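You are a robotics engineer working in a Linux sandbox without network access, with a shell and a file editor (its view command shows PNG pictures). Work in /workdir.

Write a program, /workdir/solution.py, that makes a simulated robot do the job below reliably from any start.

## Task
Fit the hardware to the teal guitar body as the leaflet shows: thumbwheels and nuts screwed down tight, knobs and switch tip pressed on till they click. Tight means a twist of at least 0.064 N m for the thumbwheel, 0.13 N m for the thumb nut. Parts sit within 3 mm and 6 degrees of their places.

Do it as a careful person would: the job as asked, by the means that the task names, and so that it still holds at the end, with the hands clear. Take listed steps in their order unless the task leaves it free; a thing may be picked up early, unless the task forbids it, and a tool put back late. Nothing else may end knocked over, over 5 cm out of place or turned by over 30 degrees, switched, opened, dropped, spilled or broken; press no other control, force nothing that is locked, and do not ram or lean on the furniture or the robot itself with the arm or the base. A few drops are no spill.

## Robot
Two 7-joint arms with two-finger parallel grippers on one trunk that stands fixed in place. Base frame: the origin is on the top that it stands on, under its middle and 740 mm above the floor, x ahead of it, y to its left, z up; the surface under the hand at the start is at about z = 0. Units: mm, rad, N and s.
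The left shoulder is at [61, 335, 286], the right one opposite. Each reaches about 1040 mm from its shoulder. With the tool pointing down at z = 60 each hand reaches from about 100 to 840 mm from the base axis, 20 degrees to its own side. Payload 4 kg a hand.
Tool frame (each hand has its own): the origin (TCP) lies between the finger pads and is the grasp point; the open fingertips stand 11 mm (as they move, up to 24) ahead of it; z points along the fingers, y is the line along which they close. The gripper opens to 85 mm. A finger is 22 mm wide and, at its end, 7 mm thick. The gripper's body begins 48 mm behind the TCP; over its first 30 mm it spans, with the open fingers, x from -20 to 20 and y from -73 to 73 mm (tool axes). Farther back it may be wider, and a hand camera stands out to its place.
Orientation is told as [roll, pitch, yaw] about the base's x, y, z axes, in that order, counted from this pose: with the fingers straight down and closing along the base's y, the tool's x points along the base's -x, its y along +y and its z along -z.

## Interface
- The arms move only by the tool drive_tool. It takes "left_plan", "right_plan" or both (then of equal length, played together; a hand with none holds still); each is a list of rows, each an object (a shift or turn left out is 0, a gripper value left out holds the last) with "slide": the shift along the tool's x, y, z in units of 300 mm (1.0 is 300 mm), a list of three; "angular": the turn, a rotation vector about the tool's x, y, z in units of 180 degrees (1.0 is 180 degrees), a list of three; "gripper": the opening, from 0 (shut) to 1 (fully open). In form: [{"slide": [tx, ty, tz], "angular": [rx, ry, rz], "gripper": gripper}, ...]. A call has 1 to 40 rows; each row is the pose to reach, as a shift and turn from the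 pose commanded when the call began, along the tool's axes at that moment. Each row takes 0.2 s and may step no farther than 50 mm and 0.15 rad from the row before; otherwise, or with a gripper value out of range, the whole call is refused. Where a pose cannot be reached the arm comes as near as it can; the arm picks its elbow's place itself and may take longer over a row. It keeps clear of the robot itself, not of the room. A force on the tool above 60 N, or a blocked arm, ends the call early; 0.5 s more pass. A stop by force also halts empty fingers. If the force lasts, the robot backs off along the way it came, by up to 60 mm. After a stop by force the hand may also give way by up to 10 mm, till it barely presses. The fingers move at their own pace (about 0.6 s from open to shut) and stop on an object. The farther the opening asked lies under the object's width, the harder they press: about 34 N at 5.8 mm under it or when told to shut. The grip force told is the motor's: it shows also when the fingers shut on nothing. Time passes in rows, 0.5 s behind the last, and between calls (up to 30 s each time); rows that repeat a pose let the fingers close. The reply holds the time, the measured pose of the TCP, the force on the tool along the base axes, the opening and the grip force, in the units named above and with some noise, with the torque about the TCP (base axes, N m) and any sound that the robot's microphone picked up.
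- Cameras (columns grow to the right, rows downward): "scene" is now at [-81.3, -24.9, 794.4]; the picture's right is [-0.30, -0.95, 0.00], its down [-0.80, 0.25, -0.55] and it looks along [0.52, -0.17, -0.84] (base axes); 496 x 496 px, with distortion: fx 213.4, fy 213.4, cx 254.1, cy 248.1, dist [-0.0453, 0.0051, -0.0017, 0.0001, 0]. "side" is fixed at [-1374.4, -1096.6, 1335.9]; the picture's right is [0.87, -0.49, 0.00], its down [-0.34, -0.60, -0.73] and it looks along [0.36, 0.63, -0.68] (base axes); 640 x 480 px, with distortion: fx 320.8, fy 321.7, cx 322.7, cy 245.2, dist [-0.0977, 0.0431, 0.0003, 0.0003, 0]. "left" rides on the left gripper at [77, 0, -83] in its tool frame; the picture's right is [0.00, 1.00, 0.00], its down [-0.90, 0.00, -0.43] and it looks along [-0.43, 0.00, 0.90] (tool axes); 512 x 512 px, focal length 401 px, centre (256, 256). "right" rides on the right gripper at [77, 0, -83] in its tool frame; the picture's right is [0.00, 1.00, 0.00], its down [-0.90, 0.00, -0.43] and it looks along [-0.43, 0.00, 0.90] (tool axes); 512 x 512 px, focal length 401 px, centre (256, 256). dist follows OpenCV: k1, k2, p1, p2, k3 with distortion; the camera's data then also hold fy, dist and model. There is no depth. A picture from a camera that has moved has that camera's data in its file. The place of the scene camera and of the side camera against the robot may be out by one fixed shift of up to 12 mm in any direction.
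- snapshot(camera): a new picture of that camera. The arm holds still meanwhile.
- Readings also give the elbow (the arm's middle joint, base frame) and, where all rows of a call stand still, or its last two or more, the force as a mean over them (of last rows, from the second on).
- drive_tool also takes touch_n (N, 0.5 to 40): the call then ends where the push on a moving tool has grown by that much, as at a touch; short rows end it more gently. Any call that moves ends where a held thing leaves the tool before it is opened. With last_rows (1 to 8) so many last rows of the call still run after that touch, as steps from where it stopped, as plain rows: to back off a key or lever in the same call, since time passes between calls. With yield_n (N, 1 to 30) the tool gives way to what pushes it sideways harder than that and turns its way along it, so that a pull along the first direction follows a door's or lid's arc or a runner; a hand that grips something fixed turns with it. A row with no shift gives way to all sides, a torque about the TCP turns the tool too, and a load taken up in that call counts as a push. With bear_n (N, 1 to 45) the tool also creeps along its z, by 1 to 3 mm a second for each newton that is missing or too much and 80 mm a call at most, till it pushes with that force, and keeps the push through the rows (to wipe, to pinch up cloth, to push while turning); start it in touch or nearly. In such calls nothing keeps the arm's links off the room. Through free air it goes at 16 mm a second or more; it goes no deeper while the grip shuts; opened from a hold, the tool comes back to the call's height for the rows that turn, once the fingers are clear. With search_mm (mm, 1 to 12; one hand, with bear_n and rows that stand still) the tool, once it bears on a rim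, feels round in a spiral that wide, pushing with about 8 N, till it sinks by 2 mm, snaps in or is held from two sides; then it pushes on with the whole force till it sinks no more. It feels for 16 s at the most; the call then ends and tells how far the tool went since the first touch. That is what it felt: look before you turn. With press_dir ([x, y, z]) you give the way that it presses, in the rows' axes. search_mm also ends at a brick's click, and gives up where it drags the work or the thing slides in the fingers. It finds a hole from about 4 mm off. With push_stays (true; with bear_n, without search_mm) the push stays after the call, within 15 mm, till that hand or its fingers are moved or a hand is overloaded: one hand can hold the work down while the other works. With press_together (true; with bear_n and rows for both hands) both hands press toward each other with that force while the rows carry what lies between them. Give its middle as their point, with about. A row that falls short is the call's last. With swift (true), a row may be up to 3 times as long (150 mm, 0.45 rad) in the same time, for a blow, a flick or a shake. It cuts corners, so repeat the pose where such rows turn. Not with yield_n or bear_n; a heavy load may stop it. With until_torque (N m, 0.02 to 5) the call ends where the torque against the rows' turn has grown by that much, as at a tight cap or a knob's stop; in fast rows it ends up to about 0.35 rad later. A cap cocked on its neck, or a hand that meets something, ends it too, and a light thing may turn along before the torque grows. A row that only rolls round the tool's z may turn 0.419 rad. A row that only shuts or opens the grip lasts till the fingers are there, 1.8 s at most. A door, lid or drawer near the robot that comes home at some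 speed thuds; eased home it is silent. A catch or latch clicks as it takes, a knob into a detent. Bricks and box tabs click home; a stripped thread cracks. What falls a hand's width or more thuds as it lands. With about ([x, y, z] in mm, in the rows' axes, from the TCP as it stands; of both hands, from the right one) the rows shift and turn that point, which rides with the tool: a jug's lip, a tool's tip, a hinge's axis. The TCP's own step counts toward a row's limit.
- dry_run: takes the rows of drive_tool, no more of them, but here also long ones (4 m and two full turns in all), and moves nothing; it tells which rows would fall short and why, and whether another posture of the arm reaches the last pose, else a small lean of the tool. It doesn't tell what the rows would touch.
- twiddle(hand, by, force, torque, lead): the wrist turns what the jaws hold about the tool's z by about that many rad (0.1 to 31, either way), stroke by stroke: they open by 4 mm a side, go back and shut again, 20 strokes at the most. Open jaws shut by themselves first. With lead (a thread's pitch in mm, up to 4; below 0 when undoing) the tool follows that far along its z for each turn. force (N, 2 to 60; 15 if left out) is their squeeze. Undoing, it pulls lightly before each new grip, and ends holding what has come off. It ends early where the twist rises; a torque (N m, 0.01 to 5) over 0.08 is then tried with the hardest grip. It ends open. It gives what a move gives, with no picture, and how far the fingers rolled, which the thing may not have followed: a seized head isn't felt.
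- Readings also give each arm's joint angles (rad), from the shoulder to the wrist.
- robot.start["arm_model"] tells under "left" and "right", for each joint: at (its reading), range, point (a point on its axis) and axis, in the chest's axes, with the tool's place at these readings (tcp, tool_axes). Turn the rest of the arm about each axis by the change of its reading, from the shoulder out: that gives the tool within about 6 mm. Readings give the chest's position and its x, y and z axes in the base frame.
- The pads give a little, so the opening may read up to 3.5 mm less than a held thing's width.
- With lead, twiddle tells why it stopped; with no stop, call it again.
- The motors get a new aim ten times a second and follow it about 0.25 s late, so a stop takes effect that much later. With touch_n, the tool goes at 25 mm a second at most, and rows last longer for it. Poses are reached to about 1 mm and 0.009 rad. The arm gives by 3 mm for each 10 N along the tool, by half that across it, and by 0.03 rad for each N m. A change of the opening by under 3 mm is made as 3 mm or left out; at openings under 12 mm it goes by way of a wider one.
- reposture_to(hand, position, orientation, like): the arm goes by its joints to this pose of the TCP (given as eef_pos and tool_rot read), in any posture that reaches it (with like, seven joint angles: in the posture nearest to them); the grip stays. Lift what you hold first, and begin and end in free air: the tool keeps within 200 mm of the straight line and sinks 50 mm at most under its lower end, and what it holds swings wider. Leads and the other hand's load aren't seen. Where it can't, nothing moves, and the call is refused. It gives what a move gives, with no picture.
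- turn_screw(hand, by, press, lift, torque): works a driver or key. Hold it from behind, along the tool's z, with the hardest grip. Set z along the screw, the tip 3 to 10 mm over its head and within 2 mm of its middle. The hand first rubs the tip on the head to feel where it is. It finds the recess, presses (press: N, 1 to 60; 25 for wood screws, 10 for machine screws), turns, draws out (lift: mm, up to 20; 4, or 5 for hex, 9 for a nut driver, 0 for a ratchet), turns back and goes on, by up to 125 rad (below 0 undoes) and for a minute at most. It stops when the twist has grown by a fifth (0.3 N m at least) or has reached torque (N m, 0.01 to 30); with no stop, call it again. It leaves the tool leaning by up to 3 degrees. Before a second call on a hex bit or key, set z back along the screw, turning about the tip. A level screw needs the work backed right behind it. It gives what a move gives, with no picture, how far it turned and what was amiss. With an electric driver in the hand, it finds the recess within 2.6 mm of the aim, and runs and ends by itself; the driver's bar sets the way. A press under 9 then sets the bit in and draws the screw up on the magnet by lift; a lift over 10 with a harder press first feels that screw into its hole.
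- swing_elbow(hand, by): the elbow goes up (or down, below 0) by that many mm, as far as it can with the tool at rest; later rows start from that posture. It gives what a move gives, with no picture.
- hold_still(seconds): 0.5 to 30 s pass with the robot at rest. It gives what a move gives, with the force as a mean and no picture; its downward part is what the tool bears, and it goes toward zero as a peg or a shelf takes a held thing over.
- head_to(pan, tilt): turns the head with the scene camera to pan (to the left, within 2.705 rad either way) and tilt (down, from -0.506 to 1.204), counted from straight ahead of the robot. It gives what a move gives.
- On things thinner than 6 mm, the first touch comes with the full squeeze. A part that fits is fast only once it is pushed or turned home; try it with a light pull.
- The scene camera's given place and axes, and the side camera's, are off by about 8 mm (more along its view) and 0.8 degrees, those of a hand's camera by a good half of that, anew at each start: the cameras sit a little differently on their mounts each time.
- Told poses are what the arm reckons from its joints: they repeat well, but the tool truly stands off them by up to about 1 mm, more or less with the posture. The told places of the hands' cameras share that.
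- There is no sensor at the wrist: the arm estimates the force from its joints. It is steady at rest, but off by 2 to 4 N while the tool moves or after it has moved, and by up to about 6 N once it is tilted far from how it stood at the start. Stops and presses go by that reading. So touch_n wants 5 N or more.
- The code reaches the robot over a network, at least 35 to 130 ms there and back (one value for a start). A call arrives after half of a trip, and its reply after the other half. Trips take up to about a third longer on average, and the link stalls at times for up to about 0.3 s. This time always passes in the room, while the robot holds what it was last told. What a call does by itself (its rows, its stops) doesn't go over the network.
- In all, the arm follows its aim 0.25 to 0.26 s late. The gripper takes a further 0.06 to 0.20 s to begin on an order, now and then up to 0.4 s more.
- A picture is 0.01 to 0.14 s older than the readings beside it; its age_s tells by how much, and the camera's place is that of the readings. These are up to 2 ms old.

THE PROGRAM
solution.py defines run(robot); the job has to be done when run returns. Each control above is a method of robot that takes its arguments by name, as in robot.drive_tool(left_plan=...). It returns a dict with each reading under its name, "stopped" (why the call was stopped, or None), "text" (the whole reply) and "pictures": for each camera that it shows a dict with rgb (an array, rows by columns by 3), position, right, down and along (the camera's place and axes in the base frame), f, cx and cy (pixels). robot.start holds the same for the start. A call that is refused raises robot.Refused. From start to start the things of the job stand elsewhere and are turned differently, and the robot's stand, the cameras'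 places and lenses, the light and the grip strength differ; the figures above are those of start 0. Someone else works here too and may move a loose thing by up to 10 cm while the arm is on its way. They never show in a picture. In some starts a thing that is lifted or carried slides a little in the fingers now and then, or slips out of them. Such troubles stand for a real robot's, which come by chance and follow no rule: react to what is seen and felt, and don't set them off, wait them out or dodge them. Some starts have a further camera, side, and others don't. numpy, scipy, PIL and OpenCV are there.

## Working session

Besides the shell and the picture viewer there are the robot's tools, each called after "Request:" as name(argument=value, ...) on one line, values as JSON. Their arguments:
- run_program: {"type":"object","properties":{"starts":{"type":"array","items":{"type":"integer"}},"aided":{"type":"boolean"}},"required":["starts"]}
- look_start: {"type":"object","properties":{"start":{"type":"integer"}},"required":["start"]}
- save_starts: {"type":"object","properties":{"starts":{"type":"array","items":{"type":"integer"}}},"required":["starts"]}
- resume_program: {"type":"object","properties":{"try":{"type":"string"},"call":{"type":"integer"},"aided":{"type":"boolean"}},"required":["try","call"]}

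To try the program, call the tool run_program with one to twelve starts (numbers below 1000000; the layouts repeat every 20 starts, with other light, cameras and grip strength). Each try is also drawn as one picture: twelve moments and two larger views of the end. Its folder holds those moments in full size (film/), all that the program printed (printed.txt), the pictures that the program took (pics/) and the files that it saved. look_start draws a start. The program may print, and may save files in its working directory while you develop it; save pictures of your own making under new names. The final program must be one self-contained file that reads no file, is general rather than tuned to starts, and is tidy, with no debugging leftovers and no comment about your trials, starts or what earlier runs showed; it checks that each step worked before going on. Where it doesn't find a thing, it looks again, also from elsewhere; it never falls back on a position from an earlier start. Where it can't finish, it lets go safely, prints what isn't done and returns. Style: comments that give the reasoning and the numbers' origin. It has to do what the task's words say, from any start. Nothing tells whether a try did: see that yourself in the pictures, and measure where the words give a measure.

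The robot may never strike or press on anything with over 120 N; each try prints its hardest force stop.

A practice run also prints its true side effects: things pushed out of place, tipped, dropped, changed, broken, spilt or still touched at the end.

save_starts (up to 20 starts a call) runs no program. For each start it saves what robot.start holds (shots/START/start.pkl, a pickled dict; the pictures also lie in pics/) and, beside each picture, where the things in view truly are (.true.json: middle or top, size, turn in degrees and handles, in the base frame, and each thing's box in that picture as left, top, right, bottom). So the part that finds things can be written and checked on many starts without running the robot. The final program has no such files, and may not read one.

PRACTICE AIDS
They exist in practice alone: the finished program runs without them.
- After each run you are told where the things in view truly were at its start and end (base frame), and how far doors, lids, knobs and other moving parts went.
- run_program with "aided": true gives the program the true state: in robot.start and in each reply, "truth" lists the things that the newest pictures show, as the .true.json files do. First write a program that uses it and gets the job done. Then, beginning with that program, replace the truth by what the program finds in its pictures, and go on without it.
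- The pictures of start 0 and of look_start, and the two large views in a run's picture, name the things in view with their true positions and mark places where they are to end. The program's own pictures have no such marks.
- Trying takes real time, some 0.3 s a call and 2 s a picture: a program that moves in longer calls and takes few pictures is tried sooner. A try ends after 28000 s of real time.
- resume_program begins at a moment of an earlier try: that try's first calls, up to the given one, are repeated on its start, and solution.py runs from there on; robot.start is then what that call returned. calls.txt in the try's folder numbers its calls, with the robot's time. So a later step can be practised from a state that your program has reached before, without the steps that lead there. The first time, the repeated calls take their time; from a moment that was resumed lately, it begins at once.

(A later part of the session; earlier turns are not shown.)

```bash
cd /workdir; head -c 29000 src/k_work*
```

```text
# ---------------------------------------------------------------- measuring from near

HOVER = 22.0    # how far over a thing the hand stops to look
# Shifts of the hand for a second picture, the best first. Set back by 55 mm the camera is nearly over the thing.
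SIDE_STEPS = [(-55, 0, 5), (-55, 0, 40), (-30, 45, 25), (-30, -45, 25), (0, 45, 40), (0, -45, 40), (45, 0, 40),
              (0, 0, 70)]


class Inspector(Bench):
    """Measures parts and seats with the camera of the hand that is going to work on them."""

    def hover_over(self, part, pose):
        """pose raised till the fingertips are HOVER above the part."""
        return pose.shifted(UP * (part.prism().top + HOVER - pose.apply([0, 0, tip_reach(0)])[2]))

    def look_twice(self, arm, hover, points, but=None):
        """Two pictures of these points for depth, the second from hover.

        The tool's axes stay as they will be for the work, so that errors of arm and camera cancel."""
        heading = turn_z(math.atan2(hover.R[1, 0], hover.R[0, 0]))
        poses = [hover.shifted(heading @ shift) for shift in SIDE_STEPS]
        views = self.look_from(arm, [Choice(k / 2 + 5 * (1 - share), pose) for k, (pose, share)
                                     in enumerate(zip(poses, arm.would_show(poses, points))) if share > 0.2])
        self.go(arm, hover, but)
        return views + [arm.look()]

    def missing(self, part):
        self.parts.remove(part)
        self.phantoms.append(part)
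        print(f'The {part.kind.name} is not at {part.middle[:2].round()}; looking for it.')
        self.seek(part.kind, part.middle)

    def refit_loose(self, arm, part, hover):
        """Measure a loose part. Returns the picture from hover, or None if the part is not there."""
        kind, before, doubts = part.kind, part.pose, self.doubts(part)
        views = self.look_twice(arm, hover, before.apply(kind.corners), part)
        floor = self.room.floor(part.middle)
        match = part.measure(views, kind.edges, 6, span(1.5, 1.5), floor).mean()
        if len(kind.marks) and not part.lies:
            # Glare may hide the marks too, but then their edges still match.
            marked = any(shows_marks(view, kind, part.frame) for view in views)
            if marked if part.inverted else not marked and match < 0.6:
                part.swap_ends()
                match = part.measure(views, kind.edges, 3, span(1.5, 1.5), floor).mean()
        paint = max(paint_fits(view, part.posture, part.frame) for view in views)
        log('loose', kind.name, 'at', part.middle, 'off', part.pose.p - before.p, round(wrap(part.pose.yaw - before.yaw), 3), 'match', match, 'paint', round(paint, 2))  # DEV
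        log_fit(views, kind, part.pose)  # DEV
        if match > 0.5 and part.stands and self.mistaken(part, views):
            return None
        # Good fits match by 0.65 and more. What has been found here a second time is believed more readily.
        if match < (0.35 if doubts else 0.5) or paint < 0.3 * (match < 0.7 or not doubts):
            part.pose = before
            self.missing(part)
            return None
        if kind in PRESSED_ON and not part.lies:
            if all(part.shows_hole(view, 0 if part.inverted else kind.height) for view in views) != part.inverted:
                part.swap_ends()
        return views[-1]

    def mistaken(self, part, views):
        """Whether it has the colours of the kind with the same outline, which glare hides from afar."""
        def paint(kind):
            return np.mean([paint_fits(view, kind.standing, part.frame) for view in views])

        twin = first(kind for kind in LEAFLET_ORDER if kind is not part.kind and kind.radius == part.kind.radius)
        if twin is None or paint(twin) < paint(part.kind) + 0.3 or not self.free_seats(twin):
            return False
        log('mistaken', part.kind.name, paint(part.kind), paint(twin))  # DEV
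        # If that makes one too many of that kind, the others are in doubt and will be looked for anew.
        if sum(other.kind is twin for other in self.parts) == len(twin.seats):
            self.parts = [other for other in self.parts if other.kind is not twin or other.seat is not None]
        part.kind = twin
        self.ground(part)
        return True

    def look_closely(self, part, headings):
        """refit_loose with the camera towards one of these headings; beside the body from higher up."""
        opening, place = min(2 * part.kind.radius + 30, FULL_OPEN), upright(part.middle, part.frame.yaw)
        poses = [self.hover_over(part, place @ Pose(R=tool_axes(heading, lean)) @ Pose(-UP * 24))
                 for heading in headings for lean in (-0.25, 0)]
        for rise in (0, 30):
            with contextlib.suppress(OutOfReach):
                arm, hover = self.handiest([pose.shifted(rise * UP) for pose in poses], hand_balls(opening),
                                           self.obstacles(part))
                arm.grip(opening)
                return self.refit_loose(arm, part, hover)
        raise OutOfReach(f'neither hand gets over the {part.kind.name}')

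    def tell_ends(self, part):
        """Look at one end of a lying part to see whether that is the one with the hole, if a hand gets there."""
        kind, part.ends_tried = part.kind, True
        view = self.look_closely(part, [end + skew for end in (0, math.pi) for skew in (0, -0.3, 0.3, -0.55, 0.55)])
        if view is not None:
            facing_top = part.pose.local(view.camera.p)[2] > 0
            if part.shows_hole(view, kind.height * facing_top) == facing_top:
                part.swap_ends()
            part.ends_known = True
            self.ground(part)

    def refit_held(self, arm, view):
        """Measure how the part sits between the pads, where it may have slid or turned. Returns the match."""
        kind, tool = arm.load.kind, view.tool
        pads = tool @ Pose(UP * (tip_reach(arm.width) - 4))
        own = pads.inverse() @ tool @ arm.held
        normal = unit(np.cross(tool.R[:, 1], pads.p - view.camera.p))
        axes = np.column_stack([normal, tool.R[:, 1], np.cross(normal, tool.R[:, 1])])
        # One picture does not tell how far away the part is, so that is left out of the fit.
        skew = 0.01 * bool(kind.period)
        fits = []
        for pitch, play in (((0,), 0.002), (span(0.44, 0.04), 0.03)):
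            spread = [1, 0.6, 0.02, skew, play, skew]
            pose, _ = locate([view], kind.edges.moved(own), pads, spread, axes, x=span(8), pitch=pitch)
            # The grip is known to 0.35 mm. What the part is off by more, it has slid downwards.
            off = (pose.p - pads.p) @ normal
            way = 0.35 ** 2 * normal + max(0, 4 * off ** 2 - 0.35 ** 2) * normal[2] * UP
            pose = pose.shifted(off * (way / (way @ normal) - normal))
            fits.append(locate([view], kind.edges.moved(own), pose, spread, axes))
        log('held', kind.name, *[x for pose, match in fits for x in (pads.local(pose.p), Rotation.from_matrix(pads.R.T @ pose.R).as_rotvec(degrees=True), match, '|')])  # DEV
        (straight_on, plain_match), (turned, match) = fits
        arm.held = gripped(tool, Part(kind, (turned if match[0] > plain_match[0] + 0.1 else straight_on) @ own))
        log_fit([view], kind, tool @ arm.held)  # DEV
        return max(match[0], plain_match[0])

    def landmarks(self, views):
        """The edges of the body and of the fitted parts that these pictures can show."""
        fitted = [part for part in self.parts if part.seat is not None]
        shapes = [(None, LANDMARKS.moved(self.body))] + [(part, part.kind.proud.moved(part.pose)) for part in fitted]
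        kept = []
        for owner, edges in shapes:
            rays = np.array([unit(view.camera.p - edges.points) for view in views])
            points = edges.points + rays * np.array([0, 3, 7, 12, 18, 26])[:, None, None, None]
            shown = np.any([view.shows(view.project(edges.points)) for view in views], 0)
            for part in fitted:
                if part is not owner:
                    shown &= part.prism().gaps(points, 0.01).min((0, 1)) > 0
            kept.append(edges[shown])
        return join(kept)

    def refit_body(self, views, seat, kind, poses, least=0.45):
        """Measure the body's pose at a seat, past a part of this kind with these poses in the pictures.

        Returns whether it is about where it was."""
        views = [copy.copy(view) for view in views]
        for view, pose in zip(views, poses):
            view.usable = view.usable.copy()
            for corners in kind.blocks:
                view.hide(pose.apply(corners), 4)
        at = self.body @ seat
        edges = self.landmarks(views).moved(at.inverse())
        found, match = locate(views, edges, at, [1, 1, 1, 0, 0, 0.01],
                              x=span(4), y=span(4), z=span(1), yaw=span(0.01, 0.01))
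        log('body', 'off', found.p - at.p, round(np.degrees(wrap(found.yaw - at.yaw)), 2), 'match', match, 'points', len(edges.points))  # DEV
        if match.max() >= least:
            self.set_body(found @ seat.inverse())
        return match.max() >= least

    def regain_body(self, arm):
        """Find the body from above, and then its fittings. Returns whether it has been moved."""
        before, views = self.body, self.refind_body(arm)
        views += self.look_from(arm, [Choice(abs(lean - 0.3), aimed(self.body.p, heading, lean, 260))
                                      for heading in np.arange(12) * math.pi / 6 for lean in (0, 0.3, 0.6)])
        if views:
            edges = self.landmarks(views).moved(self.body.inverse())
            found, _ = locate(views, edges, self.body, [1, 1, 1, 0, 0, 0.01],
                              x=span(9, 1.5), y=span(9, 1.5), yaw=span(0.06, 0.012))
            log('regained', found.p - before.p, np.degrees(found.yaw - before.yaw), _)  # DEV
            self.set_body(found)
        distance, angle = before.gap(self.body)
        return distance > 3 or angle > 0.02

    def home_for(self, part, seat):
        """Of the poses on the seat that look alike, the one that is nearest to the part's."""
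        return min((self.body @ seat @ alike for alike in part.kind.alike), key=lambda pose: pose.gap(part.pose)[1])

    def examine(self, arm, hover, part, seat):
        """Measure where a part is on its seat, and count it as fitted if all is right."""
        kind = part.kind
        views = self.look_twice(arm, hover, part.pose.apply(kind.corners), part)
        if not self.refit_body(views, seat, kind, [part.pose] * 2) and self.regain_body(arm):
            raise Trouble('the body has been moved')
        part.pose = home = self.home_for(part, seat)
        match = part.measure(views, kind.proud, 2, np.arange(-2, kind.entry - seat.p[2] + 2), home.p[2] - 1)
        off, angle = home.local(part.pose.p), home.gap(part.pose)[1]
        log('seat', kind.name, 'off', off, 'angle', round(np.degrees(angle), 1), 'match', match)  # DEV
        log_fit(views, kind, part.pose)  # DEV
        if match.mean() < 0.4:
            self.missing(part)
        # Of the 3 mm and 6 degrees allowed, 0.6 mm and 2 degrees are left for the measurement's own error.
        elif np.linalg.norm(off * [1, 1, off[2] > 0]) < 2.4 and angle < 0.07:
            if part.fast or kind not in (*THREADS, *PRESSED_ON):
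                part.home, part.seat = seat, self.body.inverse() @ part.pose


# ---------------------------------------------------------------- the work

STAND_OFF = 150.0   # how far back one hand waits before it takes a part from the other


def corner_first(kind, entry, held):
    """Tool poses that hook a pickup into its cavity or a ring over its pickup, from where their rims are level.

    They have 0.6 mm of play a side, and caught on a rim they turn in the fingers and wedge. Tilted, one
    corner enters with 2 mm to spare; laid against its mate it then guides the rest as the part levels out."""
    level, side = entry @ held, -1 if kind is RING else 1
    # The corner that is away from the hand, so that the tilt lifts the hand and stands it up.
    x, y, _ = np.where(level.local(entry.apply(-UP * 100)) < 0, 1, -1)
    corner = Pose((19 * x, 35 * y, 0))
    steps = (1, -1.5, 3), (1, -1.5, -2.5), (1, 1.3, -2.5), (0.5, 1.3, -2.5), (0, 1.3, -2.5), (0, 0, -4)
    return [level @ corner @ Pose((side * out * x, side * out * y, z), turn(tilt * np.array([-0.065 * y, 0.11 * x, 0])))
            @ corner.inverse() @ held.inverse() for tilt, out, z in steps]


class Fitter(Inspector):
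    """Picks, places, screws and presses, and looks whether each has worked."""

    # ---- taking and putting down

    def take(self, move):
        """Returns whether the hand now holds the part."""
        arm, part = move.arm, move.part
        planned, bearing = part.frame, (part.posture, part.leans)
        arm.grip(move.width + SPARE)
        if self.refit_loose(arm, part, self.hover_over(part, move.pick)) is None:
            return False
        pick = part.frame @ planned.inverse() @ move.pick
        distance, angle = pick.gap(move.pick)
        if distance > 4 or angle > 0.1 or (part.posture, part.leans) != bearing:
            self.ground(part)
            return False
        part.misses += 1
        with self.attempt(arm, pick):
            if not arm.can_follow(straight(arm.aim, pick)):
                raise OutOfReach(f'the {arm.name} arm does not get down to the {part.kind.name}')
            above = self.hover_over(part, pick).p[2] - HOVER - pick.p[2]
            arm.approach(pick, (above + 11, above + 3))
            unloaded = arm.lift
            short = arm.feel(pick, step=3)
            log('down', round(short, 2), arm.pose.p - pick.p, 'lift', arm.lift)  # DEV
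            if short > 2:
                raise Trouble(f'the fingers met something {short:.0f} mm above the grip on the {part.kind.name}')
            arm.grip(move.width + 4)
            tips = pick.apply(hand_balls(move.width)[:, :3])[:, 2].min()
            if part.kind.rest and tips > part.pose.apply(part.kind.corners)[:, 2].min():
                # Off its rest, a thin part is held only by fingertips that slide along the ground.
                arm.feel(pick.shifted(-UP * 4), step=1)
                log('floor', arm.pose.p - pick.p, arm.lift - unloaded)  # DEV
                arm.ease(unloaded)
            self.shut(arm, part, move.width, pick)
        arm.slide(arm.aim.shifted(UP * 36))
        return True

    @staticmethod
    def shut(arm, part, width, pick):
        arm.grip(0)
        arm.settle()
        log('shut', round(arm.width, 1), 'of', width, 'moved', arm.pose.p - pick.p, 'lift', arm.lift)  # DEV
        # The pads give, so the opening reads up to 3.5 mm less than the width.
        if not -4.5 < arm.width - width < 2:
            raise Trouble(f'the fingers shut to {arm.width:.0f} mm on a {part.kind.name} of {width:.0f} mm')
        # The pads bring the part to their middle; the other two ways it stays as the hand met it.
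        arm.load, arm.across, arm.holding = part, width, arm.width
        arm.held = gripped(pick, part).shifted(arm.pose.local(pick.p) * [1, 0, 1])

    def let_go(self, arm):
        """Open the fingers and go straight up, clear of the part."""
        part, arm.load = arm.load, None
        part.pose, part.ends_tried, part.tries, part.misses = arm.pose @ arm.held, False, 0, 0
        arm.grip(arm.across + SPARE)
        arm.slide(self.hover_over(part, arm.aim))

    def put_down(self, arm, target):
        """Stand or lay what the hand holds on the table."""
        part = arm.load
        _, pose = self.placing(arm, part.kind, arm.held, arm.across, target, self.obstacles())
        if pose is None:
            raise Trouble(f'there is no room to put the {part.kind.name} down')
        release = pose @ arm.held
        self.go(arm, pose.shifted(UP * 40))
        self.refit_held(arm, arm.look())
        pose = release @ arm.held.inverse()
        arm.approach(pose, (18, 6))
        unloaded = arm.lift
        arm.feel(pose.shifted(-UP * 1.2))
        log('put down', round(arm.pose.p[2] - pose.p[2] + 1.2, 2), arm.lift - unloaded)  # DEV
        arm.ease(unloaded)
        self.let_go(arm)
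        part.pose = Pose(part.pose.p, release.R).shifted(UP * (self.room.floor(part.middle) - part.frame.p[2]))

    def set_aside(self, arm):
        """Put what the hand holds down wherever there is room, upright if the grip allows."""
        kind, spots = arm.load.kind, self.free_spots(arm.load, (arm.pose.p + arm.shoulder) / 2)
        for posture, spot, k in itertools.product((kind.standing, kind.lying, kind.inverted), spots, range(4)):
            if arm.load is not None:
                with contextlib.suppress(Trouble):
                    self.put_down(arm, upright(spot, k * QUARTER) @ posture.offset)
                arm.check_load()

    def shove(self, move):
        """Push a part over the table with the shut fingertips, and see where it has got to."""
        arm, start = move.arm, move.pick
        rows = straight(start, move.target, 4)
        arm.grip(0)
        with self.attempt(arm, start):
            self.go(arm, start.shifted(UP * 40))
            arm.approach(start, (18, 6))
            unloaded, low = arm.lift, start.apply(hand_balls(0)[:, :3])[:, 2].min() < 4
            if arm.feel(start.shifted(-UP * 6 * low)) > 1 + 6 * low:
                raise Trouble(f'the fingers do not get down behind the {move.part.kind.name}')
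            arm.ease(unloaded)
        if low:
            # They keep 0.8 mm above the ground that they have touched, and step up or down at the mat's edge.
            tips = np.array([row.apply(UP * tip_reach(0)) for row in rows])
            floors = MAT_TOP * (Prism(self.room.mat, BODY_TOP, 13).gaps(tips, 0.1) < 0)
            rises = arm.aim.p[2] - start.p[2] + 0.8 + floors - floors[0]
            rows = [row.shifted(UP * rise) for row, rise in zip(rows, rises)]
        arm.drive(rows, touch_n=12)
        log('shoved', move.part.kind.name, 'from', start.p, 'by', move.target.p - start.p, 'went', arm.pose.p - start.p)  # DEV
        arm.slide(arm.aim.shifted(UP * 40))
        self.missing(move.part)

    def meeting(self, giver):
        """Where the held part can be passed on: the giver's pose, and the other hand's grip from the part's top."""
        taker, held, mine = self.other(giver), giver.held, hand_balls(giver.width, SPARE)

        def cost(grip):
            theirs = hand_balls(grip.width, SPARE)
            between = (held @ grip.tool).apply(theirs[:, :3])[:, None] - mine[:, :3]
            return grip.cost - min((np.linalg.norm(between, axis=-1) - theirs[:, 3:] - mine[:, 3]).min(), 20) / 5

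        grip = min(grips(Part(giver.load.kind, Pose()), True), key=cost)
        steps = np.arange(16) * math.pi / 8
        turns = [turn_z(yaw) @ turn_y(tilt) @ tool_axes(roll) for yaw in steps for tilt in steps[1:5] for roll in steps]
        options = []
        for place, axes in itertools.product(((420, 0, 200), (450, 130, 330), (450, -130, 330)), turns):
            pose = Pose(place, axes)
            stops = [(arm, tool @ Pose(-UP * back)) for back in (0, STAND_OFF)
                     for arm, tool in ((giver, pose), (taker, pose @ held @ grip.tool))]
            # Neither hand points upwards or reaches across from the other's side.
            if all(stop.R[2, 2] < 0.2 and arm.side * stop.R[1, 2] < 0.05 for arm, stop in stops):
                strain = sum(arm.strain(stop) for arm, stop in stops)
                options += [(strain + place[2] / 100 + self.bad_luck(giver, pose), pose, stops)] * (strain < math.inf)
        obstacles = self.obstacles()
        for _, pose, stops in sorted(options, key=lambda option: option[0]):
            if all(self.clearance(arm, [stop], mine, obstacles, 10)[0] > 0 for arm, stop in stops):
                return pose, grip
        raise Trouble(f'there is no room to turn the {giver.load.kind.name} over')

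    def hand_over(self, giver):
        """Turn a long part the right way up: the other hand takes it from its top and puts it down."""
        part, taker = giver.load, self.other(giver)
        pose, grip = self.meeting(giver)
        self.go(giver, pose)
        self.refit_held(giver, giver.look())
        part.pose = giver.pose @ giver.held
        pick = part.pose @ grip.tool
        taker.grip(grip.width + SPARE)
        with self.attempt(giver, pose):
            self.travel(taker, pick @ Pose(-UP * STAND_OFF))
            try:
                taker.slide(pick @ Pose(-UP * 35))
                taker.settle()
                taker.feel(pick, step=3)
                log('met', taker.pose.local(pick.p), np.degrees(taker.pose.gap(pick)[1]), taker.read('contact_force'))  # DEV
                if taker.pose.gap(pick)[0] > 2.5:
                    raise Trouble(f'the {taker.name} hand does not get round the {part.kind.name}')
                self.shut(taker, part, grip.width, pick)
                giver.load = None
            finally:
                # Whichever hand does not have the part backs out.
                leaving = giver if taker.load is part else taker
                leaving.grip(max(leaving.width, grip.width) + SPARE)
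                leaving.slide(leaving.aim @ Pose(-UP * STAND_OFF))
        self.set_aside(taker)

    # ---- fitting

    def line_up(self, arm, seat):
        """Bring the held part over its seat and measure both. Returns the tool pose at which to let go."""
        kind, least = arm.load.kind, 0.45
        for _ in range(4):
            # If need be the fingers do without their own margin of 1 mm; the obstacles keep theirs.
            pose = first(self.placing(arm, kind, arm.held, arm.across, self.body @ seat, self.obstacles(), margin).pose
                         for margin in (0, -0.9))
            if pose is None:
                raise Trouble(f'the {kind.name} cannot be brought to its seat in this grip')
            release = self.body.inverse() @ pose @ arm.held
            hover = pose.shifted(UP * (max(kind.entry, 8) + HOVER - release.p[2]))
            views = self.look_twice(arm, hover, (self.body @ seat).apply(kind.corners))
            if self.refit_held(arm, views[-1]) < 0.1:
                raise Trouble(f'the {kind.name} is not to be seen between the fingertips')
            if not self.refit_body(views, seat, kind, [view.tool @ arm.held for view in views], least):
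                # If it is where it was after all, the pictures are merely poor.
                least = 0.45 if self.regain_body(arm) else 0.2
                continue
            goal = self.body @ release @ arm.held.inverse()
            distance, angle = goal.gap(pose)
            if distance < 5 and angle < 0.08:
                return goal
        raise Trouble(f'the {kind.name} and its seat are not seen clearly enough')

    def insert(self, arm, seat):
        """Lower the held part onto its seat, press it on if it is of that kind, and let go."""
        part, kind = arm.load, arm.load.kind
        goal = self.line_up(arm, seat)

        def depth(pose):
            return kind.entry - self.body.local((pose @ arm.held).p)[2]

        entry, full = goal.shifted(UP * depth(goal)), kind.entry - seat.p[2]
        # A threaded part stops where its thread begins, and one that is pressed on 2 mm before its click.
        wanted = min(depth(goal), full - THREADS.get(kind, 2 * (kind in PRESSED_ON))) - 1.2
        arm.approach(entry, (16, 11, 7, 3.5))
        unloaded, arm.heard_click = arm.lift, False
        log('above', arm.pose.p - entry.p, np.degrees(arm.pose.gap(goal)[1]), 'depth wanted', wanted)  # DEV
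        lead_in = corner_first(kind, entry, arm.held) if kind in (*PICKUPS, RING) else []
        arm.feel(*lead_in, goal.shifted(-UP * 1.2))
        log('lowered', arm.pose.p - entry.p, np.degrees(arm.pose.gap(goal)[1]), 'depth', depth(arm.pose), 'force', arm.read('contact_force'), 'lift', arm.lift - unloaded)  # DEV
        # What is 5 mm into its guide finds the rest of the way by itself.
        if depth(arm.pose) < min(wanted, 5):
            arm.slide(Pose(arm.aim.p, goal.R))
            arm.push(10, search_mm=6 if self.bad_luck(arm, goal) else 4)
            log('searched', arm.pose.p - entry.p, 'depth', depth(arm.pose), 'force', arm.read('contact_force'))  # DEV
            if kind.period:
                # The hand also sinks if a long part is caught at one end and turns between the pads.
                self.refit_held(arm, arm.look())
            if depth(arm.pose) < min(wanted, 5) or (arm.pose @ arm.held).R[2, 2] < math.cos(0.08):
                self.failures.append((arm, goal))
                arm.ease(unloaded)
                arm.slide(arm.aim.shifted(UP * HOVER))
                raise Trouble(f'the {kind.name} does not go onto its seat')
        # The pads hold about 27 N along the fingers; off its shaft, so much would turn the part over.
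        for force in (19, 26):
            if kind in PRESSED_ON and not arm.heard_click and (force < 20 or depth(arm.pose) > wanted):
                arm.push(force)
                log('pressed', force, 'depth', depth(arm.pose), arm.heard_click)  # DEV
        arm.ease(unloaded)
        part.fast = kind in PRESSED_ON and arm.heard_click
        log('eased', 'depth', depth(arm.pose), 'lift', arm.lift - unloaded)  # DEV
        self.let_go(arm)
        self.examine(arm, arm.aim, part, seat)

    def started(self, kind, seat):
        """The part that is on this seat's guide and only needs screwing or pressing home, if any."""
        # What does not go home in so many tries is taken off again, unless it is screwed fast.
        most = 2 if kind in (*THREADS, *PRESSED_ON) else 1
        for part in self.parts:
            if part.kind is kind and part.seat is None and (part.tries < most or part.fast and kind in THREADS):
                home = self.home_for(part, seat)
                (x, y, z), angle = home.local(part.pose.p), home.gap(part.pose)[1]
                if math.hypot(x, y) < 2.5 + kind.radius / 30 and z < kind.entry - seat.p[2] - 1 and angle < 0.25:
                    return part
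        return None

    def come_over(self, part, seat, poses, width):
        """Bring a hand over a started part and look again. Returns the arm and the best of these poses."""
        before = part.pose.p
        try:
            arm, pose = self.handiest(poses, hand_balls(width, SPARE), self.obstacles(part))
        except OutOfReach:
            part.tries += 1
            raise
        arm.grip(2 * part.kind.radius + SPARE)
        self.examine(arm, self.hover_over(part, pose), part, seat)
        return arm, pose.shifted(part.pose.p - before)

    def tighten(self, part, seat):
        kind, hold = part.kind, holds(part.kind)[0]
        poses = [upright(part.pose.p) @ alike @ tool_for(hold, 0, -PAD_HALF) for alike in kind.alike]
        arm, pose = self.come_over(part, seat, poses, hold.width)
        if self.started(kind, seat) is not part:
            return
        part.tries += 1
        pose.p[:2] = self.body.apply(seat.p)[:2]
        way = max(0, self.body.local(part.pose.p)[2] - seat.p[2])
        arm.approach(pose, (kind.height + 14, kind.height + 7, kind.height + 2))
        if arm.feel(pose, step=3) > 2:
            raise Trouble(f'the fingers do not get round the {kind.name}')
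        turns, stopped = 0.0, None
        for _ in range(round(way / PITCH) + 5):
            # One turn a call. The arm does not follow steps as fine as the thread, so it is set down in between.
            before, stopped = stopped, arm.call('twiddle', hand=arm.name, by=2 * math.pi, lead=PITCH, force=25,
                                                torque=TORQUES[kind])
            rolled = float(re.search(r'fingers rolled: *(-?[\d.]+)', arm.reply['text']).group(1))
            turns += rolled / (2 * math.pi)
            arm.settle()
            log('twiddled', rolled, stopped, 'off', arm.pose.p - pose.p, 'way', way, 'width', arm.width, 'F', arm.read('contact_force'))  # DEV
            # A single stop may be a mere snag; tight is what stops again without turning on.
            if before and stopped and rolled < 0.3:
                part.fast = 'torque' in stopped
                break
            axes = turn_z(arm.pose.yaw - pose.yaw) @ pose.R
            arm.slide(Pose(pose.p - UP * min(turns * PITCH, way), axes))
        arm.grip(2 * kind.radius + SPARE)
        arm.slide(self.hover_over(part, arm.aim))
        self.examine(arm, self.hover_over(part, pose), part, seat)
        if way < 2 and not stopped:
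            # Its two faces look alike, but upside down it slides over the thread and spins on its seat.
            part.swap_ends()

    def press_home(self, part, seat):
        """Press with the shut fingertips: hard on a part that has not clicked, lightly on one that hangs."""
        kind, clicks = part.kind, part.kind in PRESSED_ON
        spots = part.p
```

```bash
cd /workdir; tail -c +29001 src/k_work*; cat src/g_parts.py src/i_grips.py
```

```text
ose.apply(lifted(kind.outline * (0 if clicks else 0.85), kind.height))
        spots = spots[np.argsort(-spots[:, 2])[:1 if clicks else 2]]
        poses = [tool_for(Hold(0, heading, 0, *spot), lean, 0 if lean else -PAD_HALF) for spot in spots
                 for heading in np.arange(12) * math.pi / 6 for lean in (0, 0.15, 0.3)]
        arm, pose = self.come_over(part, seat, poses, 0)
        if self.started(kind, seat) is not part:
            return
        part.tries += 1
        arm.grip(0)
        arm.approach(pose, (12, 4))
        unloaded = arm.lift
        arm.feel(pose.shifted(-UP * 6))
        arm.push(36 if clicks else 8)
        log('pressed home', arm.pose.p - pose.p, arm.heard_click)  # DEV
        arm.ease(unloaded)
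        arm.slide(self.hover_over(part, arm.aim))
        # Having borne more than any push fit needs, it is judged by its height alone.
        part.fast = clicks
        arm.grip(2 * kind.radius + SPARE)
        self.examine(arm, arm.aim, part, seat)

    # ---- the job

    def reconsider(self, part):
        """A part that no hand can take may be a look-alike or lie otherwise, or more pictures may open a way."""
        self.look_round(part)
        try:
            self.look_closely(part, np.arange(16) * math.pi / 8)
        except OutOfReach:
            self.missing(part)

    def step_towards(self, kind, seat):
        """Do the next thing that brings a part of this kind nearer to being fitted."""
        for arm in self.arms:
            if arm.load is not None:
                return self.insert(arm, seat)
        part = self.started(kind, seat)
        if part is not None:
            return (self.tighten if kind in THREADS else self.press_home)(part, seat)
        loose = [part for part in self.parts if part.kind is kind and part.seat is None]
        if not loose:
            return self.seek(kind)
        for part in loose:
            if part.lies and kind in PRESSED_ON and not part.ends_known and not part.ends_tried:
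                return self.tell_ends(part)
        # One that lies on the body goes first, as it may be in the way; then one that has fallen, maybe on the other.
        on_body = [part for part in loose if part.middle[2] > BODY_TOP - 10]
        fallen = [part for part in loose if self.displaced(part) and part not in on_body]
        groups = on_body, fallen, [part for part in loose if part not in on_body + fallen]
        moves = first(list(filter(None, (self.next_move(part, seat) for part in group))) for group in groups)
        move = min(moves or [], key=cost_of, default=None)
        part = move.part if move else first(groups)[0]
        shove = part.misses > 1 and part not in on_body and self.best_shove(part)
        if shove:
            return self.shove(shove)
        if move is None:
            part.misses += 2
            self.reconsider(part)
            raise Trouble(f'no hand had room to take a {kind.name}')
        log('move', kind.name, move.arm.name, 'cost', round(move.cost, 2), 'w', move.width, 'lean', round(math.asin(move.pick.R[2, 0]), 2), 'from', move.part.middle, 'to', move.target.p)  # DEV
        passing = move.target is move.part.pose
        if not self.take(move):
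            return None
        if move.target.gap(self.body @ seat)[0] < 1:
            return self.insert(move.arm, seat)
        if passing:
            return self.hand_over(move.arm)
        return self.put_down(move.arm, move.target)

    def recover(self, arm, regrip):
        """After trouble: look for what has fallen, and get an empty hand up out of whatever it is in."""
        arm.settle()
        part = arm.load
        if arm.lost_load:
            arm.load, part.pose = None, arm.pose @ arm.held
            self.parts.remove(part)
            arm.slide(arm.aim.shifted(UP * 30 * (arm.aim.p[2] < 130)))
            self.seek(part.kind, part.middle)
        elif part is not None and (regrip or not part.stands):
            self.set_aside(arm)
        elif part is None and not arm.parked and arm.aim.p[2] < 130:
            arm.grip(arm.width + SPARE)
            arm.slide(arm.aim.shifted(UP * 40))

    def fit(self, kind, seat):
        troubles = 0
        for _ in range(36):
            if seat not in self.free_seats(kind):
                return
            log_step(self, kind, seat)  # DEV
            try:
                self.step_towards(kind, seat)
            except Trouble as trouble:
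                log('TROUBLE', trouble)  # DEV
                troubles += 1
                if troubles > 11:
                    raise
                print(f'Trying again: {trouble}.')
                for arm in self.arms:
                    with contextlib.suppress(Trouble):
                        self.recover(arm, troubles % 2 == 0)
        raise Trouble(f'the {kind.name} does not end up fitted')

    def finish(self):
        """Put down whatever is still held, take the hands away and tell what is not done."""
        for arm in self.arms:
            with contextlib.suppress(Trouble):
                if arm.load is not None:
                    self.set_aside(arm)
            if arm.lost_load:
                arm.load = None
        for arm in self.arms * 2:
            with contextlib.suppress(Trouble):
                self.park(arm)
        undone = [kind.name for kind in LEAFLET_ORDER for _ in self.free_seats(kind)]
        print('Not done: ' + ', '.join(undone) + '.' if undone else 'All parts are fitted.')


def run(robot):
    fitter = Fitter(robot)
    try:
        fitter.survey()
        for kind in LEAFLET_ORDER:
            for seat in kind.seats:
                fitter.fit(kind, seat)
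    except Trouble as trouble:
        print(f'Stopped: {trouble}.')
    finally:
        fitter.finish()


# ---------------------------------------------------------------- the parts

# Bounds on View.tones (light, warm, lime). Steel mirrors the room, so its light varies most.
STEEL = (0.1, -0.15, -0.06), (1.6, 0.25, 0.06)
GOLD = (0.0, 0.7, 0.2), (1.6, 2.2, 0.7)
BLACK = (-1.3, -0.1, -0.05), (0.6, 0.28, 0.06)
MIXED = (-0.2, -0.15, -0.06), (1.6, 0.9, 0.25)      # steel with gold on it
WHITE = (0.7, -0.05, -0.04), (1.5, 0.2, 0.05)
CREAM = (0.6, 0.22, 0.04), (1.4, 0.55, 0.16)
ORANGE = (-0.4, 0.85, -0.15), (1.0, 2.4, 0.45)
MAT = (-0.9, -0.12, -0.04), (0.7, 0.11, 0.04)
WOOD = (-0.4, 0.4, 0.02), (1.0, 0.72, 0.12)


def within(tones, bounds):
    """1 inside the bounds, falling to 0 outside."""
    beyond = np.maximum(0, np.maximum(bounds[0] - tones, tones - bounds[1]))
    return np.exp(-((beyond / [0.15, 0.08, 0.04]) ** 2).sum(-1))


class Posture:
    """One way for a part to lie: what shows from above, in a level frame under its middle."""

    def __init__(self, kind, polygons, height, period, offset=Pose()):
        self.kind, self.height, self.period = kind, height, period
        self.offset = offset        # the part's own frame
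        self.edges = join(rim(polygon, height) for polygon in polygons)
        grid = Grid((-65, -65), (65, 65), 0.5)
        inside = grid.fill(polygons[0])
        self.face = grid.at(height)[cv2.erode(inside - grid.fill(*polygons[1:]), np.ones((5, 5))) > 0][::7]
        self.around = grid.at(0)[cv2.dilate(inside, np.ones((33, 33))) > cv2.dilate(inside, np.ones((29, 29)))][::23]


class Kind:
    """A sort of part. Its frame has the origin under its middle and, once fitted, the body's axes."""

    def __init__(self, name, paint, outline, height, period, seats, entry, low, holes=(), marks=(),
                 rest=0.0, rounding=0.0):
        self.name, self.paint, self.outline, self.height = name, paint, outline, height
        self.period = period        # the turn after which it looks the same; 0 for a round one
        self.turns = np.array([turn_z(yaw) for yaw in np.arange(0, 6.28, period or math.pi / 12)])
        self.alike = [Pose(R=axes) for axes in self.turns]
        self.seats = [Pose(seat) for seat in seats]     # where it belongs, in the body's frame
        self.entry = entry          # how high over the body it first meets what it slides over or into
        self.low = low              # how far above its underside the fingertips end
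        self.rest = rest            # how high above the table it is kept
        self.marks = np.array([mark.mean(0) for mark in marks])     # spots of another colour on its top
        self.radius = np.linalg.norm(outline, axis=1).max()
        self.half = half_x, half_y = np.ptp(outline, axis=0) / 2
        self.corners = np.vstack([lifted(outline, 0), lifted(outline, height)])
        self.blocks = [self.corners]    # its convex pieces
        self.edges = join([solid(outline, 0, height, rounding), *(rim(hole, 0, -UP) for hole in holes),
                           *(rim(polygon, height) for polygon in [*holes, *marks])])
        self.proud = self.edges[self.edges.points[:, 2] + seats[0][2] > -0.1]     # what shows once it is fitted
        self.standing = Posture(self, [outline, *holes, *marks], height, period)
        self.lying = Posture(self, [box(height, 2 * half_y)], half_x * (2 if period else 1), math.pi,
                             Pose((-height / 2, 0, half_x), turn_y(math.pi / 2)))
        self.inverted = Posture(self, [polygon[::-1] * [1, -1] for polygon in [outline, *holes]], height, period,
                                Pose(UP * height, np.diag([1.0, -1.0, -1.0])))
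        # How it may come to rest after a fall, as far as that looks different from afar.
        self.postures = ([self.standing] + [self.lying] * bool(height > 0.8 * half_x)
                         + [self.inverted] * bool(marks or period > math.pi))


def bores(diameter, *places):
    return [circle(diameter, *at, corners=12) for at in places or [(0, 0)]]


POLES = [circle(5, x, y, 8) for x in (-9, 9) for y in range(-25, 26, 10)]
SADDLES = [box(5.4, 8.6, 0, 10.4 * (k - 2.5)) for k in range(6)]
GUARD_OUTLINE = np.array([(-56, 2), (-40, -19), (30, -25), (54, -20), (43, 22), (-54, 22)], float)

WHEEL = Kind('thumbwheel', STEEL, circle(19), 8, 0, [(*at, 2) for at in POSTS], 20, 1.3, bores(5.2))
BRIDGE = Kind('bridge', MIXED, box(14, 88), 9, math.pi, [(-41, 0, 10)], 20, 1.5,
              bores(5.8, (0, -37), (0, 37)), SADDLES)
SPACER = Kind('spacer', BLACK, circle(16), 8, 0, [(*at, 0) for at in STUDS], 30, 1.6, bores(6.6))
TAILPIECE = Kind('tailpiece', STEEL, box(18, 102), 12, math.pi, [(-91, 0, 8)], 30, 2, bores(6.8, (0, -41), (0, 41)))
NUT = Kind('thumb nut', GOLD, circle(19), 12, 0, [(*at, 20) for at in STUDS], 30, 3, bores(6.2))
BLACK_PICKUP = Kind('bridge pickup', BLACK, box(38, 70), 22, math.pi, [(0, 0, -12)], 0, 13.5, marks=POLES, rounding=3)
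SILVER_PICKUP = Kind('neck pickup', STEEL, box(38, 70), 22, math.pi, [(97, 0, -12)], 0, 13.5, marks=POLES, rounding=3)
RING = Kind('pickup ring', CREAM, box(48, 92), 8, math.pi, [(0, 0, 0), (97, 0, 0)], 10, 1.6, [box(39.5, 71.7)])
RING.blocks = [np.vstack([lifted(wall, 0), lifted(wall, 8)]) for side in (-1, 1)
               for wall in (box(4.3, 92, 21.9 * side), box(48, 10.2, 0, 40.9 * side))]
RING.postures.append(RING.lying)
GUARD = Kind('pickguard', WHITE, GUARD_OUTLINE, 3, 2 * math.pi, [(82, -72, 6)], 13.5, -3.5,
             bores(5.3, (-30, 0), (30, -3)), rest=12)
# The wooden rest of the pickguard and the switch ring, under the pickguard as it is laid out: (polygon, top).
REST = [(box(170, 24, 30), 4), (box(8, 36, -30), 12), (box(8, 36, 30), 12), (circle(20, 100), 12), (circle(8, 100), 20)]
SWITCH_RING = Kind('switch ring', BLACK, circle(33), 3, 0, [(*SWITCH, 0)], 6, -1.9, [circle(13)], rest=12)
TIP = Kind('switch tip', ORANGE, circle(12), 16, 0, [(*SWITCH, 10)], 20, 4, rounding=1)
TONE_KNOB = Kind('tone knob', BLACK, circle(25), 16, 0, [(*at, 2) for at in POTS[2:]], 13.5, 3, rounding=1)
VOLUME_KNOB = Kind('volume knob', CREAM, circle(25), 16, 0, [(*at, 2) for at in POTS[:2]], 13.5, 3, rounding=1)
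TONE_KNOB.edges = TONE_KNOB.proud = TONE_KNOB.edges + rim(circle(22), 16)   # on black, its top's flat shows best
LEAFLET_ORDER = [WHEEL, BRIDGE, SPACER, TAILPIECE, NUT, BLACK_PICKUP, SILVER_PICKUP, RING, GUARD, SWITCH_RING,
                 TIP, TONE_KNOB, VOLUME_KNOB]


# The task asks for 0.064 and 0.13 N m; half as much again covers the noise of the wrist's reading.
TORQUES = {WHEEL: 0.1, NUT: 0.2}
THREADS = {WHEEL: 5.0, NUT: 6.0}    # how far above its seat a part meets its thread
PITCH = 1.0
PRESSED_ON = (TIP, TONE_KNOB, VOLUME_KNOB)
PICKUPS = (BLACK_PICKUP, SILVER_PICKUP)


class Part:
    def __init__(self, kind, pose):
        self.kind, self.pose = kind, pose
        self.ends_known = False     # of a lying part: whether it has been seen which end has the hole,
        self.ends_tried = False     # and whether that has been tried where it is now
        self.tries = 0              # how often it has been screwed or pressed since it was put down
        self.misses = 0             # how often a hand has failed to take it from where it is
        self.fast = False           # whether it has been screwed tight or has clicked
        self.home = None            # once it is fitted: which of its kind's seats it has taken,
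        self.seat = None            # and its measured pose in the body's frame

    @property
    def middle(self):
        return self.pose.apply(UP * self.kind.height / 2)

    @property
    def lies(self):
        return bool(abs(self.pose.R[2, 2]) < 0.5)

    @property
    def inverted(self):
        return bool(self.pose.R[2, 2] <= -0.5)

    @property
    def posture(self):
        return self.kind.lying if self.lies else self.kind.inverted if self.inverted else self.kind.standing

    @property
    def stands(self):
        return self.posture is self.kind.standing

    @property
    def overturned(self):
        """Whether it has to be passed from hand to hand. The rest is stood up by leaning the hand."""
        return bool(self.kind.period) and (self.inverted or self.lies and self.kind not in PICKUPS)

    @property
    def up(self):
        """The normal of the side that is on top."""
        x, _, z = self.pose.R.T
        normal = z if not self.lies else x if self.kind.period else unit(UP - z[2] * z)
        return normal if normal[2] > 0 else -normal

    @property
    def leans(self):
        """Whether one end is over 5 mm higher than the other, as when it is caught on something."""
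        return bool(np.ptp(self.pose.apply(self.kind.corners) @ (UP - self.up)) > 5)

    @property
    def frame(self):
        """The frame under it, level unless it leans. If it lies, x points from its underside to its top."""
        up, (x, _, z) = self.up if self.leans else UP, self.pose.R.T
        ahead, depth = (z, self.kind.half[0]) if self.lies else (x, self.kind.height / 2)
        across = unit(np.cross(up, ahead))
        return Pose(self.middle - depth * up, np.column_stack([np.cross(across, up), across, up]))

    def swap_ends(self):
        self.pose = self.pose @ self.kind.inverted.offset

    def prism(self):
        corners = self.pose.apply(self.kind.corners)
        if self.seat is not None:
            return Prism(hull(corners), self.pose.p[2] - self.seat.p[2] + self.home.p[2] + self.kind.height, 0.7)
        return Prism(hull(corners), corners[:, 2].max() + 2, 2)

    def measure(self, views, edges, reach, rises, floor):
        """Fit its edges to the pictures, up to reach to the side and by these rises from its pose.

        Returns the match. If that is poor the part may lie on something or lean, and that is tried too."""
        frame, radius = self.frame, self.kind.radius
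        own, turns = frame.inverse() @ self.pose, bool(self.kind.period or self.lies)
        edges, yaws = edges.moved(own), span(2 * turns) * 1.2 / radius
        level, leaning = [1, 1, 1, 0, 0, 0.05 * turns], [1, 1, 1, 0.04, 0.04, 0.05 * turns]
        usual = leaning if self.leans else level
        pose, match = locate(views, edges, frame, usual, frame.R, span(reach), span(reach), rises, yaw=yaws)
        # A step of tilt moves the rim by 1.6 mm; a part caught on one edge leans by up to 0.4 rad.
        pitch, roll = (span(min(8 / half, 0.4), 1.6 / half) for half in self.kind.half)
        wider = [(usual, dict(x=span(9, 1.5), y=span(9, 1.5), z=np.arange(-12, 28, 1.5), yaw=2 * yaws)),
                 (leaning, dict(x=span(3, 1.5), y=span(3, 1.5), z=span(7.5, 1.5), roll=roll, pitch=pitch))]
        for spread, ranges in wider:
            # The large, pale ring shows so well that even a wrong fit comes to 0.8.
            if match.mean() < (0.85 if self.kind is RING else 0.72):
                other, other_match = locate(views, edges, pose, spread, frame.R, **ranges)
                if other_match.mean() > match.mean() + 0.07:
                    log('      wider', pose.local(other.p), Rotation.from_matrix(other.R @ pose.R.T).as_rotvec(degrees=True), match, other_match)  # DEV
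                    pose, match = other, other_match
        if pose.p[2] < floor - 2:
            # Nothing sinks into what it rests on: one of two edges that run close together was taken for the other.
            pose, match = locate(views, edges, upright([*pose.p[:2], floor], pose.yaw), [1, 1, 0, 0, 0, 0.05 * turns],
                                 frame.R, span(4, 0.5), span(4, 0.5))
        self.pose = pose @ own
        return match

    def showing(self, views):
        """Those of the pictures that have most of its top in view."""
        points = self.frame.apply(self.posture.edges.points)
        return [view for view in views if view.shows(view.project(points)).mean() > 0.6]

    def tilted(self, views):
        """A like part at the height and tilt near its own that fits these pictures best."""
        top = Pose(UP * self.posture.height)
        pose = roam(views, self.posture.edges.moved(top.inverse()), self.frame @ top, [6, 6, 9, 0.22, 0.22, 0.1])
        return Part(self.kind, pose @ top.inverse() @ self.posture.offset)

    def shows_hole(self, view, z):
        """Whether its end at height z is darker in the middle. Light falls off towards the table, so the
        middle is compared with its two level sides."""
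        across = unit(np.cross(self.pose.R[:, 2], UP)) if self.lies else self.pose.R[:, 0]
        along = np.cross(self.pose.R[:, 2], across)
        points = self.pose.apply(UP * z) + span(4, 0.5)[:, None, None] * across + span(1)[:, None] * along
        light = view.colours(view.project(points)).mean((1, 2))
        log('      hole', z, light.round())  # DEV
        return light[4:-4].min() < 0.8 * (light[:2].mean() + light[-2:].mean()) / 2


# ---------------------------------------------------------------- grips

SPARE = 10.0    # how much wider than a part the fingers open for it
QUARTER = math.pi / 2

# Where the fingers may close on a part, in its frame: the camera's heading, the width between the pads,
# the place between them, and how far above its underside the fingertips end. The cost ranks the choices.
Hold = collections.namedtuple('Hold', 'cost heading width x y low')
# The risk is what a grip costs more if the part is to go onto its seat with it, and not just onto the table.
Grip = collections.namedtuple('Grip', 'cost width tool risk')
Choice = collections.namedtuple('Choice', 'cost pose')
LEANS = (0, 0.15, -0.15, 0.3, -0.3, 0.45, -0.45, 0.6, -0.6, 0.75, 0.9)


def holds(kind):
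    if kind in (BRIDGE, TAILPIECE):
        return [Hold(abs(y) / 25, QUARTER, 2 * kind.half[0], 0, y, kind.low) for y in (0, -18, 18, -33, 33)]
    if kind in PICKUPS:
        return [Hold(0, QUARTER, 38, 0, 0, kind.low), Hold(0.2, 0, 70, 0, 0, kind.low)]
    if kind is RING:
        # Beside the bridge there is no room for a finger, so a ring may also go by its 10 mm end wall,
        # with the inner finger above the pickup.
        return ([Hold(abs(y) / 25, QUARTER, 48, 0, y, kind.low) for y in (0, -20, 20)]
                + [Hold(0.6 + abs(x) / 10, 0, 10.2, x, y, 4.5) for x in (0, -9, 9) for y in (-40.9, 40.9)]
                + [Hold(2, QUARTER, 4.3, x, y, 4.5) for x in (-21.9, 21.9) for y in (-20, 20)])
    if kind is GUARD:
        # One pad lies flat on its straight edge, 22 mm from its origin.
        return [Hold(abs(x) / 25, heading, width, x, 22 - width / 2, kind.low)
                for heading in (0, math.pi) for x, width in ((0, 45.4), (-30, 42.8), (25, 47))]
    # Next to a wall a round part is taken nearer to the pads' edge.
    return [Hold(min(abs(x) / 2, 3), 0, 2 * kind.outline[0, 0], x, 0, kind.low) for x in (0, -5, 5, -11, 11)]


def end_holds(part):
    """Holds near one end of a long part, which leave the other end to the other hand."""
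    kind = part.kind
    if kind is GUARD:
        return [hold._replace(y=-hold.y if part.inverted else hold.y) for hold in holds(kind) if hold.x]
    width, low = kind.height if part.lies else 2 * kind.half[0], max(kind.low, part.posture.height - 20)
    return [Hold(0, heading, width, 0, y, low) for heading in (-QUARTER, QUARTER) for y in (-23, 23)]


def lying_holds(kind):
    """Holds across and along a part that lies on its side."""
    across, low = 2 * (kind.half[1] if kind.period else kind.outline[0, 0]), max(1.3, kind.half[0] - 8)
    return [Hold(0, k * QUARTER, width, 0, 0, low) for k, width in enumerate([across, kind.height] * 2)]


def tool_for(hold, lean, corner):
    """The tool's pose with the pads' lowest corner at the hold's height, this far along the heading."""
    axes = tool_axes(hold.heading, lean)
    lowest = turn_z(hold.heading)[:, 0] * corner + [hold.x, hold.y, hold.low]
    return Pose(lowest - axes @ [-math.copysign(PAD_HALF, lean), 0, tip_reach(hold.width)], axes)


def sloped(tool, width, slope):
    """The tool turned about its fingertips till the line between them has this slope.

    The lower finger stays as low as it was, counting its back, 13 mm out while it is open."""
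    tips, closing = Pose(UP * tip_reach(width)), tool.R[:, 1]
    axes = turn((math.asin(closing[2]) - slope) * unit(np.cross(UP, closing))) @ tool.R
    rise = (width / 2 + 13) * abs(slope) - width / 2 * abs(closing[2])
    return Pose((tool @ tips).p + UP * rise, axes) @ tips.inverse()


def pushers(part, way):
    """Choices of pose for the shut fingers, 18 mm behind a part that is to go this way."""
    frame, choices = upright(part.middle * [1, 1, 0], math.atan2(way[1], way[0])), []
    points = frame.local(part.pose.apply(part.kind.edges.points))
    # The fingertips just clear the mat; behind an edge that stands higher they may clear the rest's foot or ribs.
    for y, low in itertools.product((0, -5, 5, -10, 10), MAT_TOP + np.array([1.1, 5.1, 13.1])):
        met = points[abs(points[:, 1] - y) < 14]
        back = met[:, 0].min()
        if abs(y) < np.ptp(points[:, 1]) / 3 and (low < 4 or met[met[:, 0] < back + 3, 2].max() > low + 3):
            # A fingertip that slopes up towards the part would ride over it.
            choices += [Choice(2 * abs(lean) + 4 * abs(y) / part.kind.radius + low / 10,
                               frame @ tool_for(Hold(0, k * QUARTER, 0, back - 18, y, low), lean, corner))
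                        for lean, corner in ((0, -11), (0.15, -11), (-0.15, 11), (0.3, 0), (-0.3, 0), (0.6, 0))
                        for k in range(4) if lean * math.cos(k * QUARTER) < 0.1]
    return choices


def gripped(tool, part):
    """The part's pose in the tool's frame once the pads have set it square between them."""
    held = tool.inverse() @ part.pose
    closing = held.R[1]
    square = unit(closing * ([0, 0, 1] if abs(closing[2]) > 0.7 else [1, 1, 0]))
    middle = Pose(UP * part.kind.height / 2)
    return held @ middle @ Pose(R=turn(np.cross(square, closing))) @ middle.inverse()


def grips(part, by_an_end=False):
    """The ways to grip a part, in its level frame, the best first."""
    kind, found = part.kind, []
    on_side = part.lies and not by_an_end
    # The fingertips reach 3 mm down a standing part, or half way; at a lying one 2 mm past its axis.
    highest = kind.half[0] - 2 if on_side else max(part.posture.height - 3, part.posture.height / 2)
    choices = lying_holds(kind) if on_side else end_holds(part) if by_an_end else holds(kind)
    # Raised by 2.2 mm the fingertips clear the mat's edge beside a part on the bare table.
    # They reach past a thin part's underside only while it lies on its rest.
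    rises = (0, 1.3, 1.1 - kind.low) if kind.rest else (0, 2.2, 4)
    for hold, rise in itertools.product(choices, rises):
        hold = hold._replace(cost=hold.cost + rise / 4, low=hold.low + rise)
        # At a thin part's mere edge a leaning pad touches in one point: the pickguard droops, the switch ring escapes.
        shallow = kind.rest and hold.low > 0
        if hold.low > highest:
            continue
        for lean in (0,) if shallow and kind is SWITCH_RING else LEANS:
            # A leaning pad reaches deepest at its corner. That is brought near the middle, where the pad's
            # edge is then at most 1.8 mm higher.
            corner = -math.copysign(min(6, 1.8 / math.tan(abs(lean))) if lean else PAD_HALF, lean)
            # A round part is touched only at its middle, so the pad has to cover that.
            inset = -(corner + hold.x) * math.copysign(1, lean)
            if kind.period or 0.5 < inset < 17.5 and hold.low + inset * math.tan(abs(lean)) < highest + 1.1:
                cost = hold.cost + 0.3 * bool(lean) + 2.5 * abs(lean)
                risk = math.inf if abs(lean) > 0.6 else 3 if shallow and lean else 0
                found.append(Grip(cost, hold.width, tool_for(hold, lean, corner), risk))
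        if on_side and hold.heading == math.pi:
            # Taken at 62 degrees towards its underside, it stands when the hand leans 28 degrees the other way.
            # The pads cover 6.5 mm of a round part's length and stay clear of the table both times.
            cover = kind.height / 2 if kind.period else 6.5
            for lean in (1.08, 0.96, 0.84):
                corner = cover - kind.height / 2 - (kind.half[0] - hold.low) / math.tan(lean)
                cost = hold.cost + 0.5 + 3 * (1.08 - lean)
                found.append(Grip(cost, hold.width, tool_for(hold, lean, corner), math.inf))
    return sorted(found, key=lambda grip: grip.cost)
```

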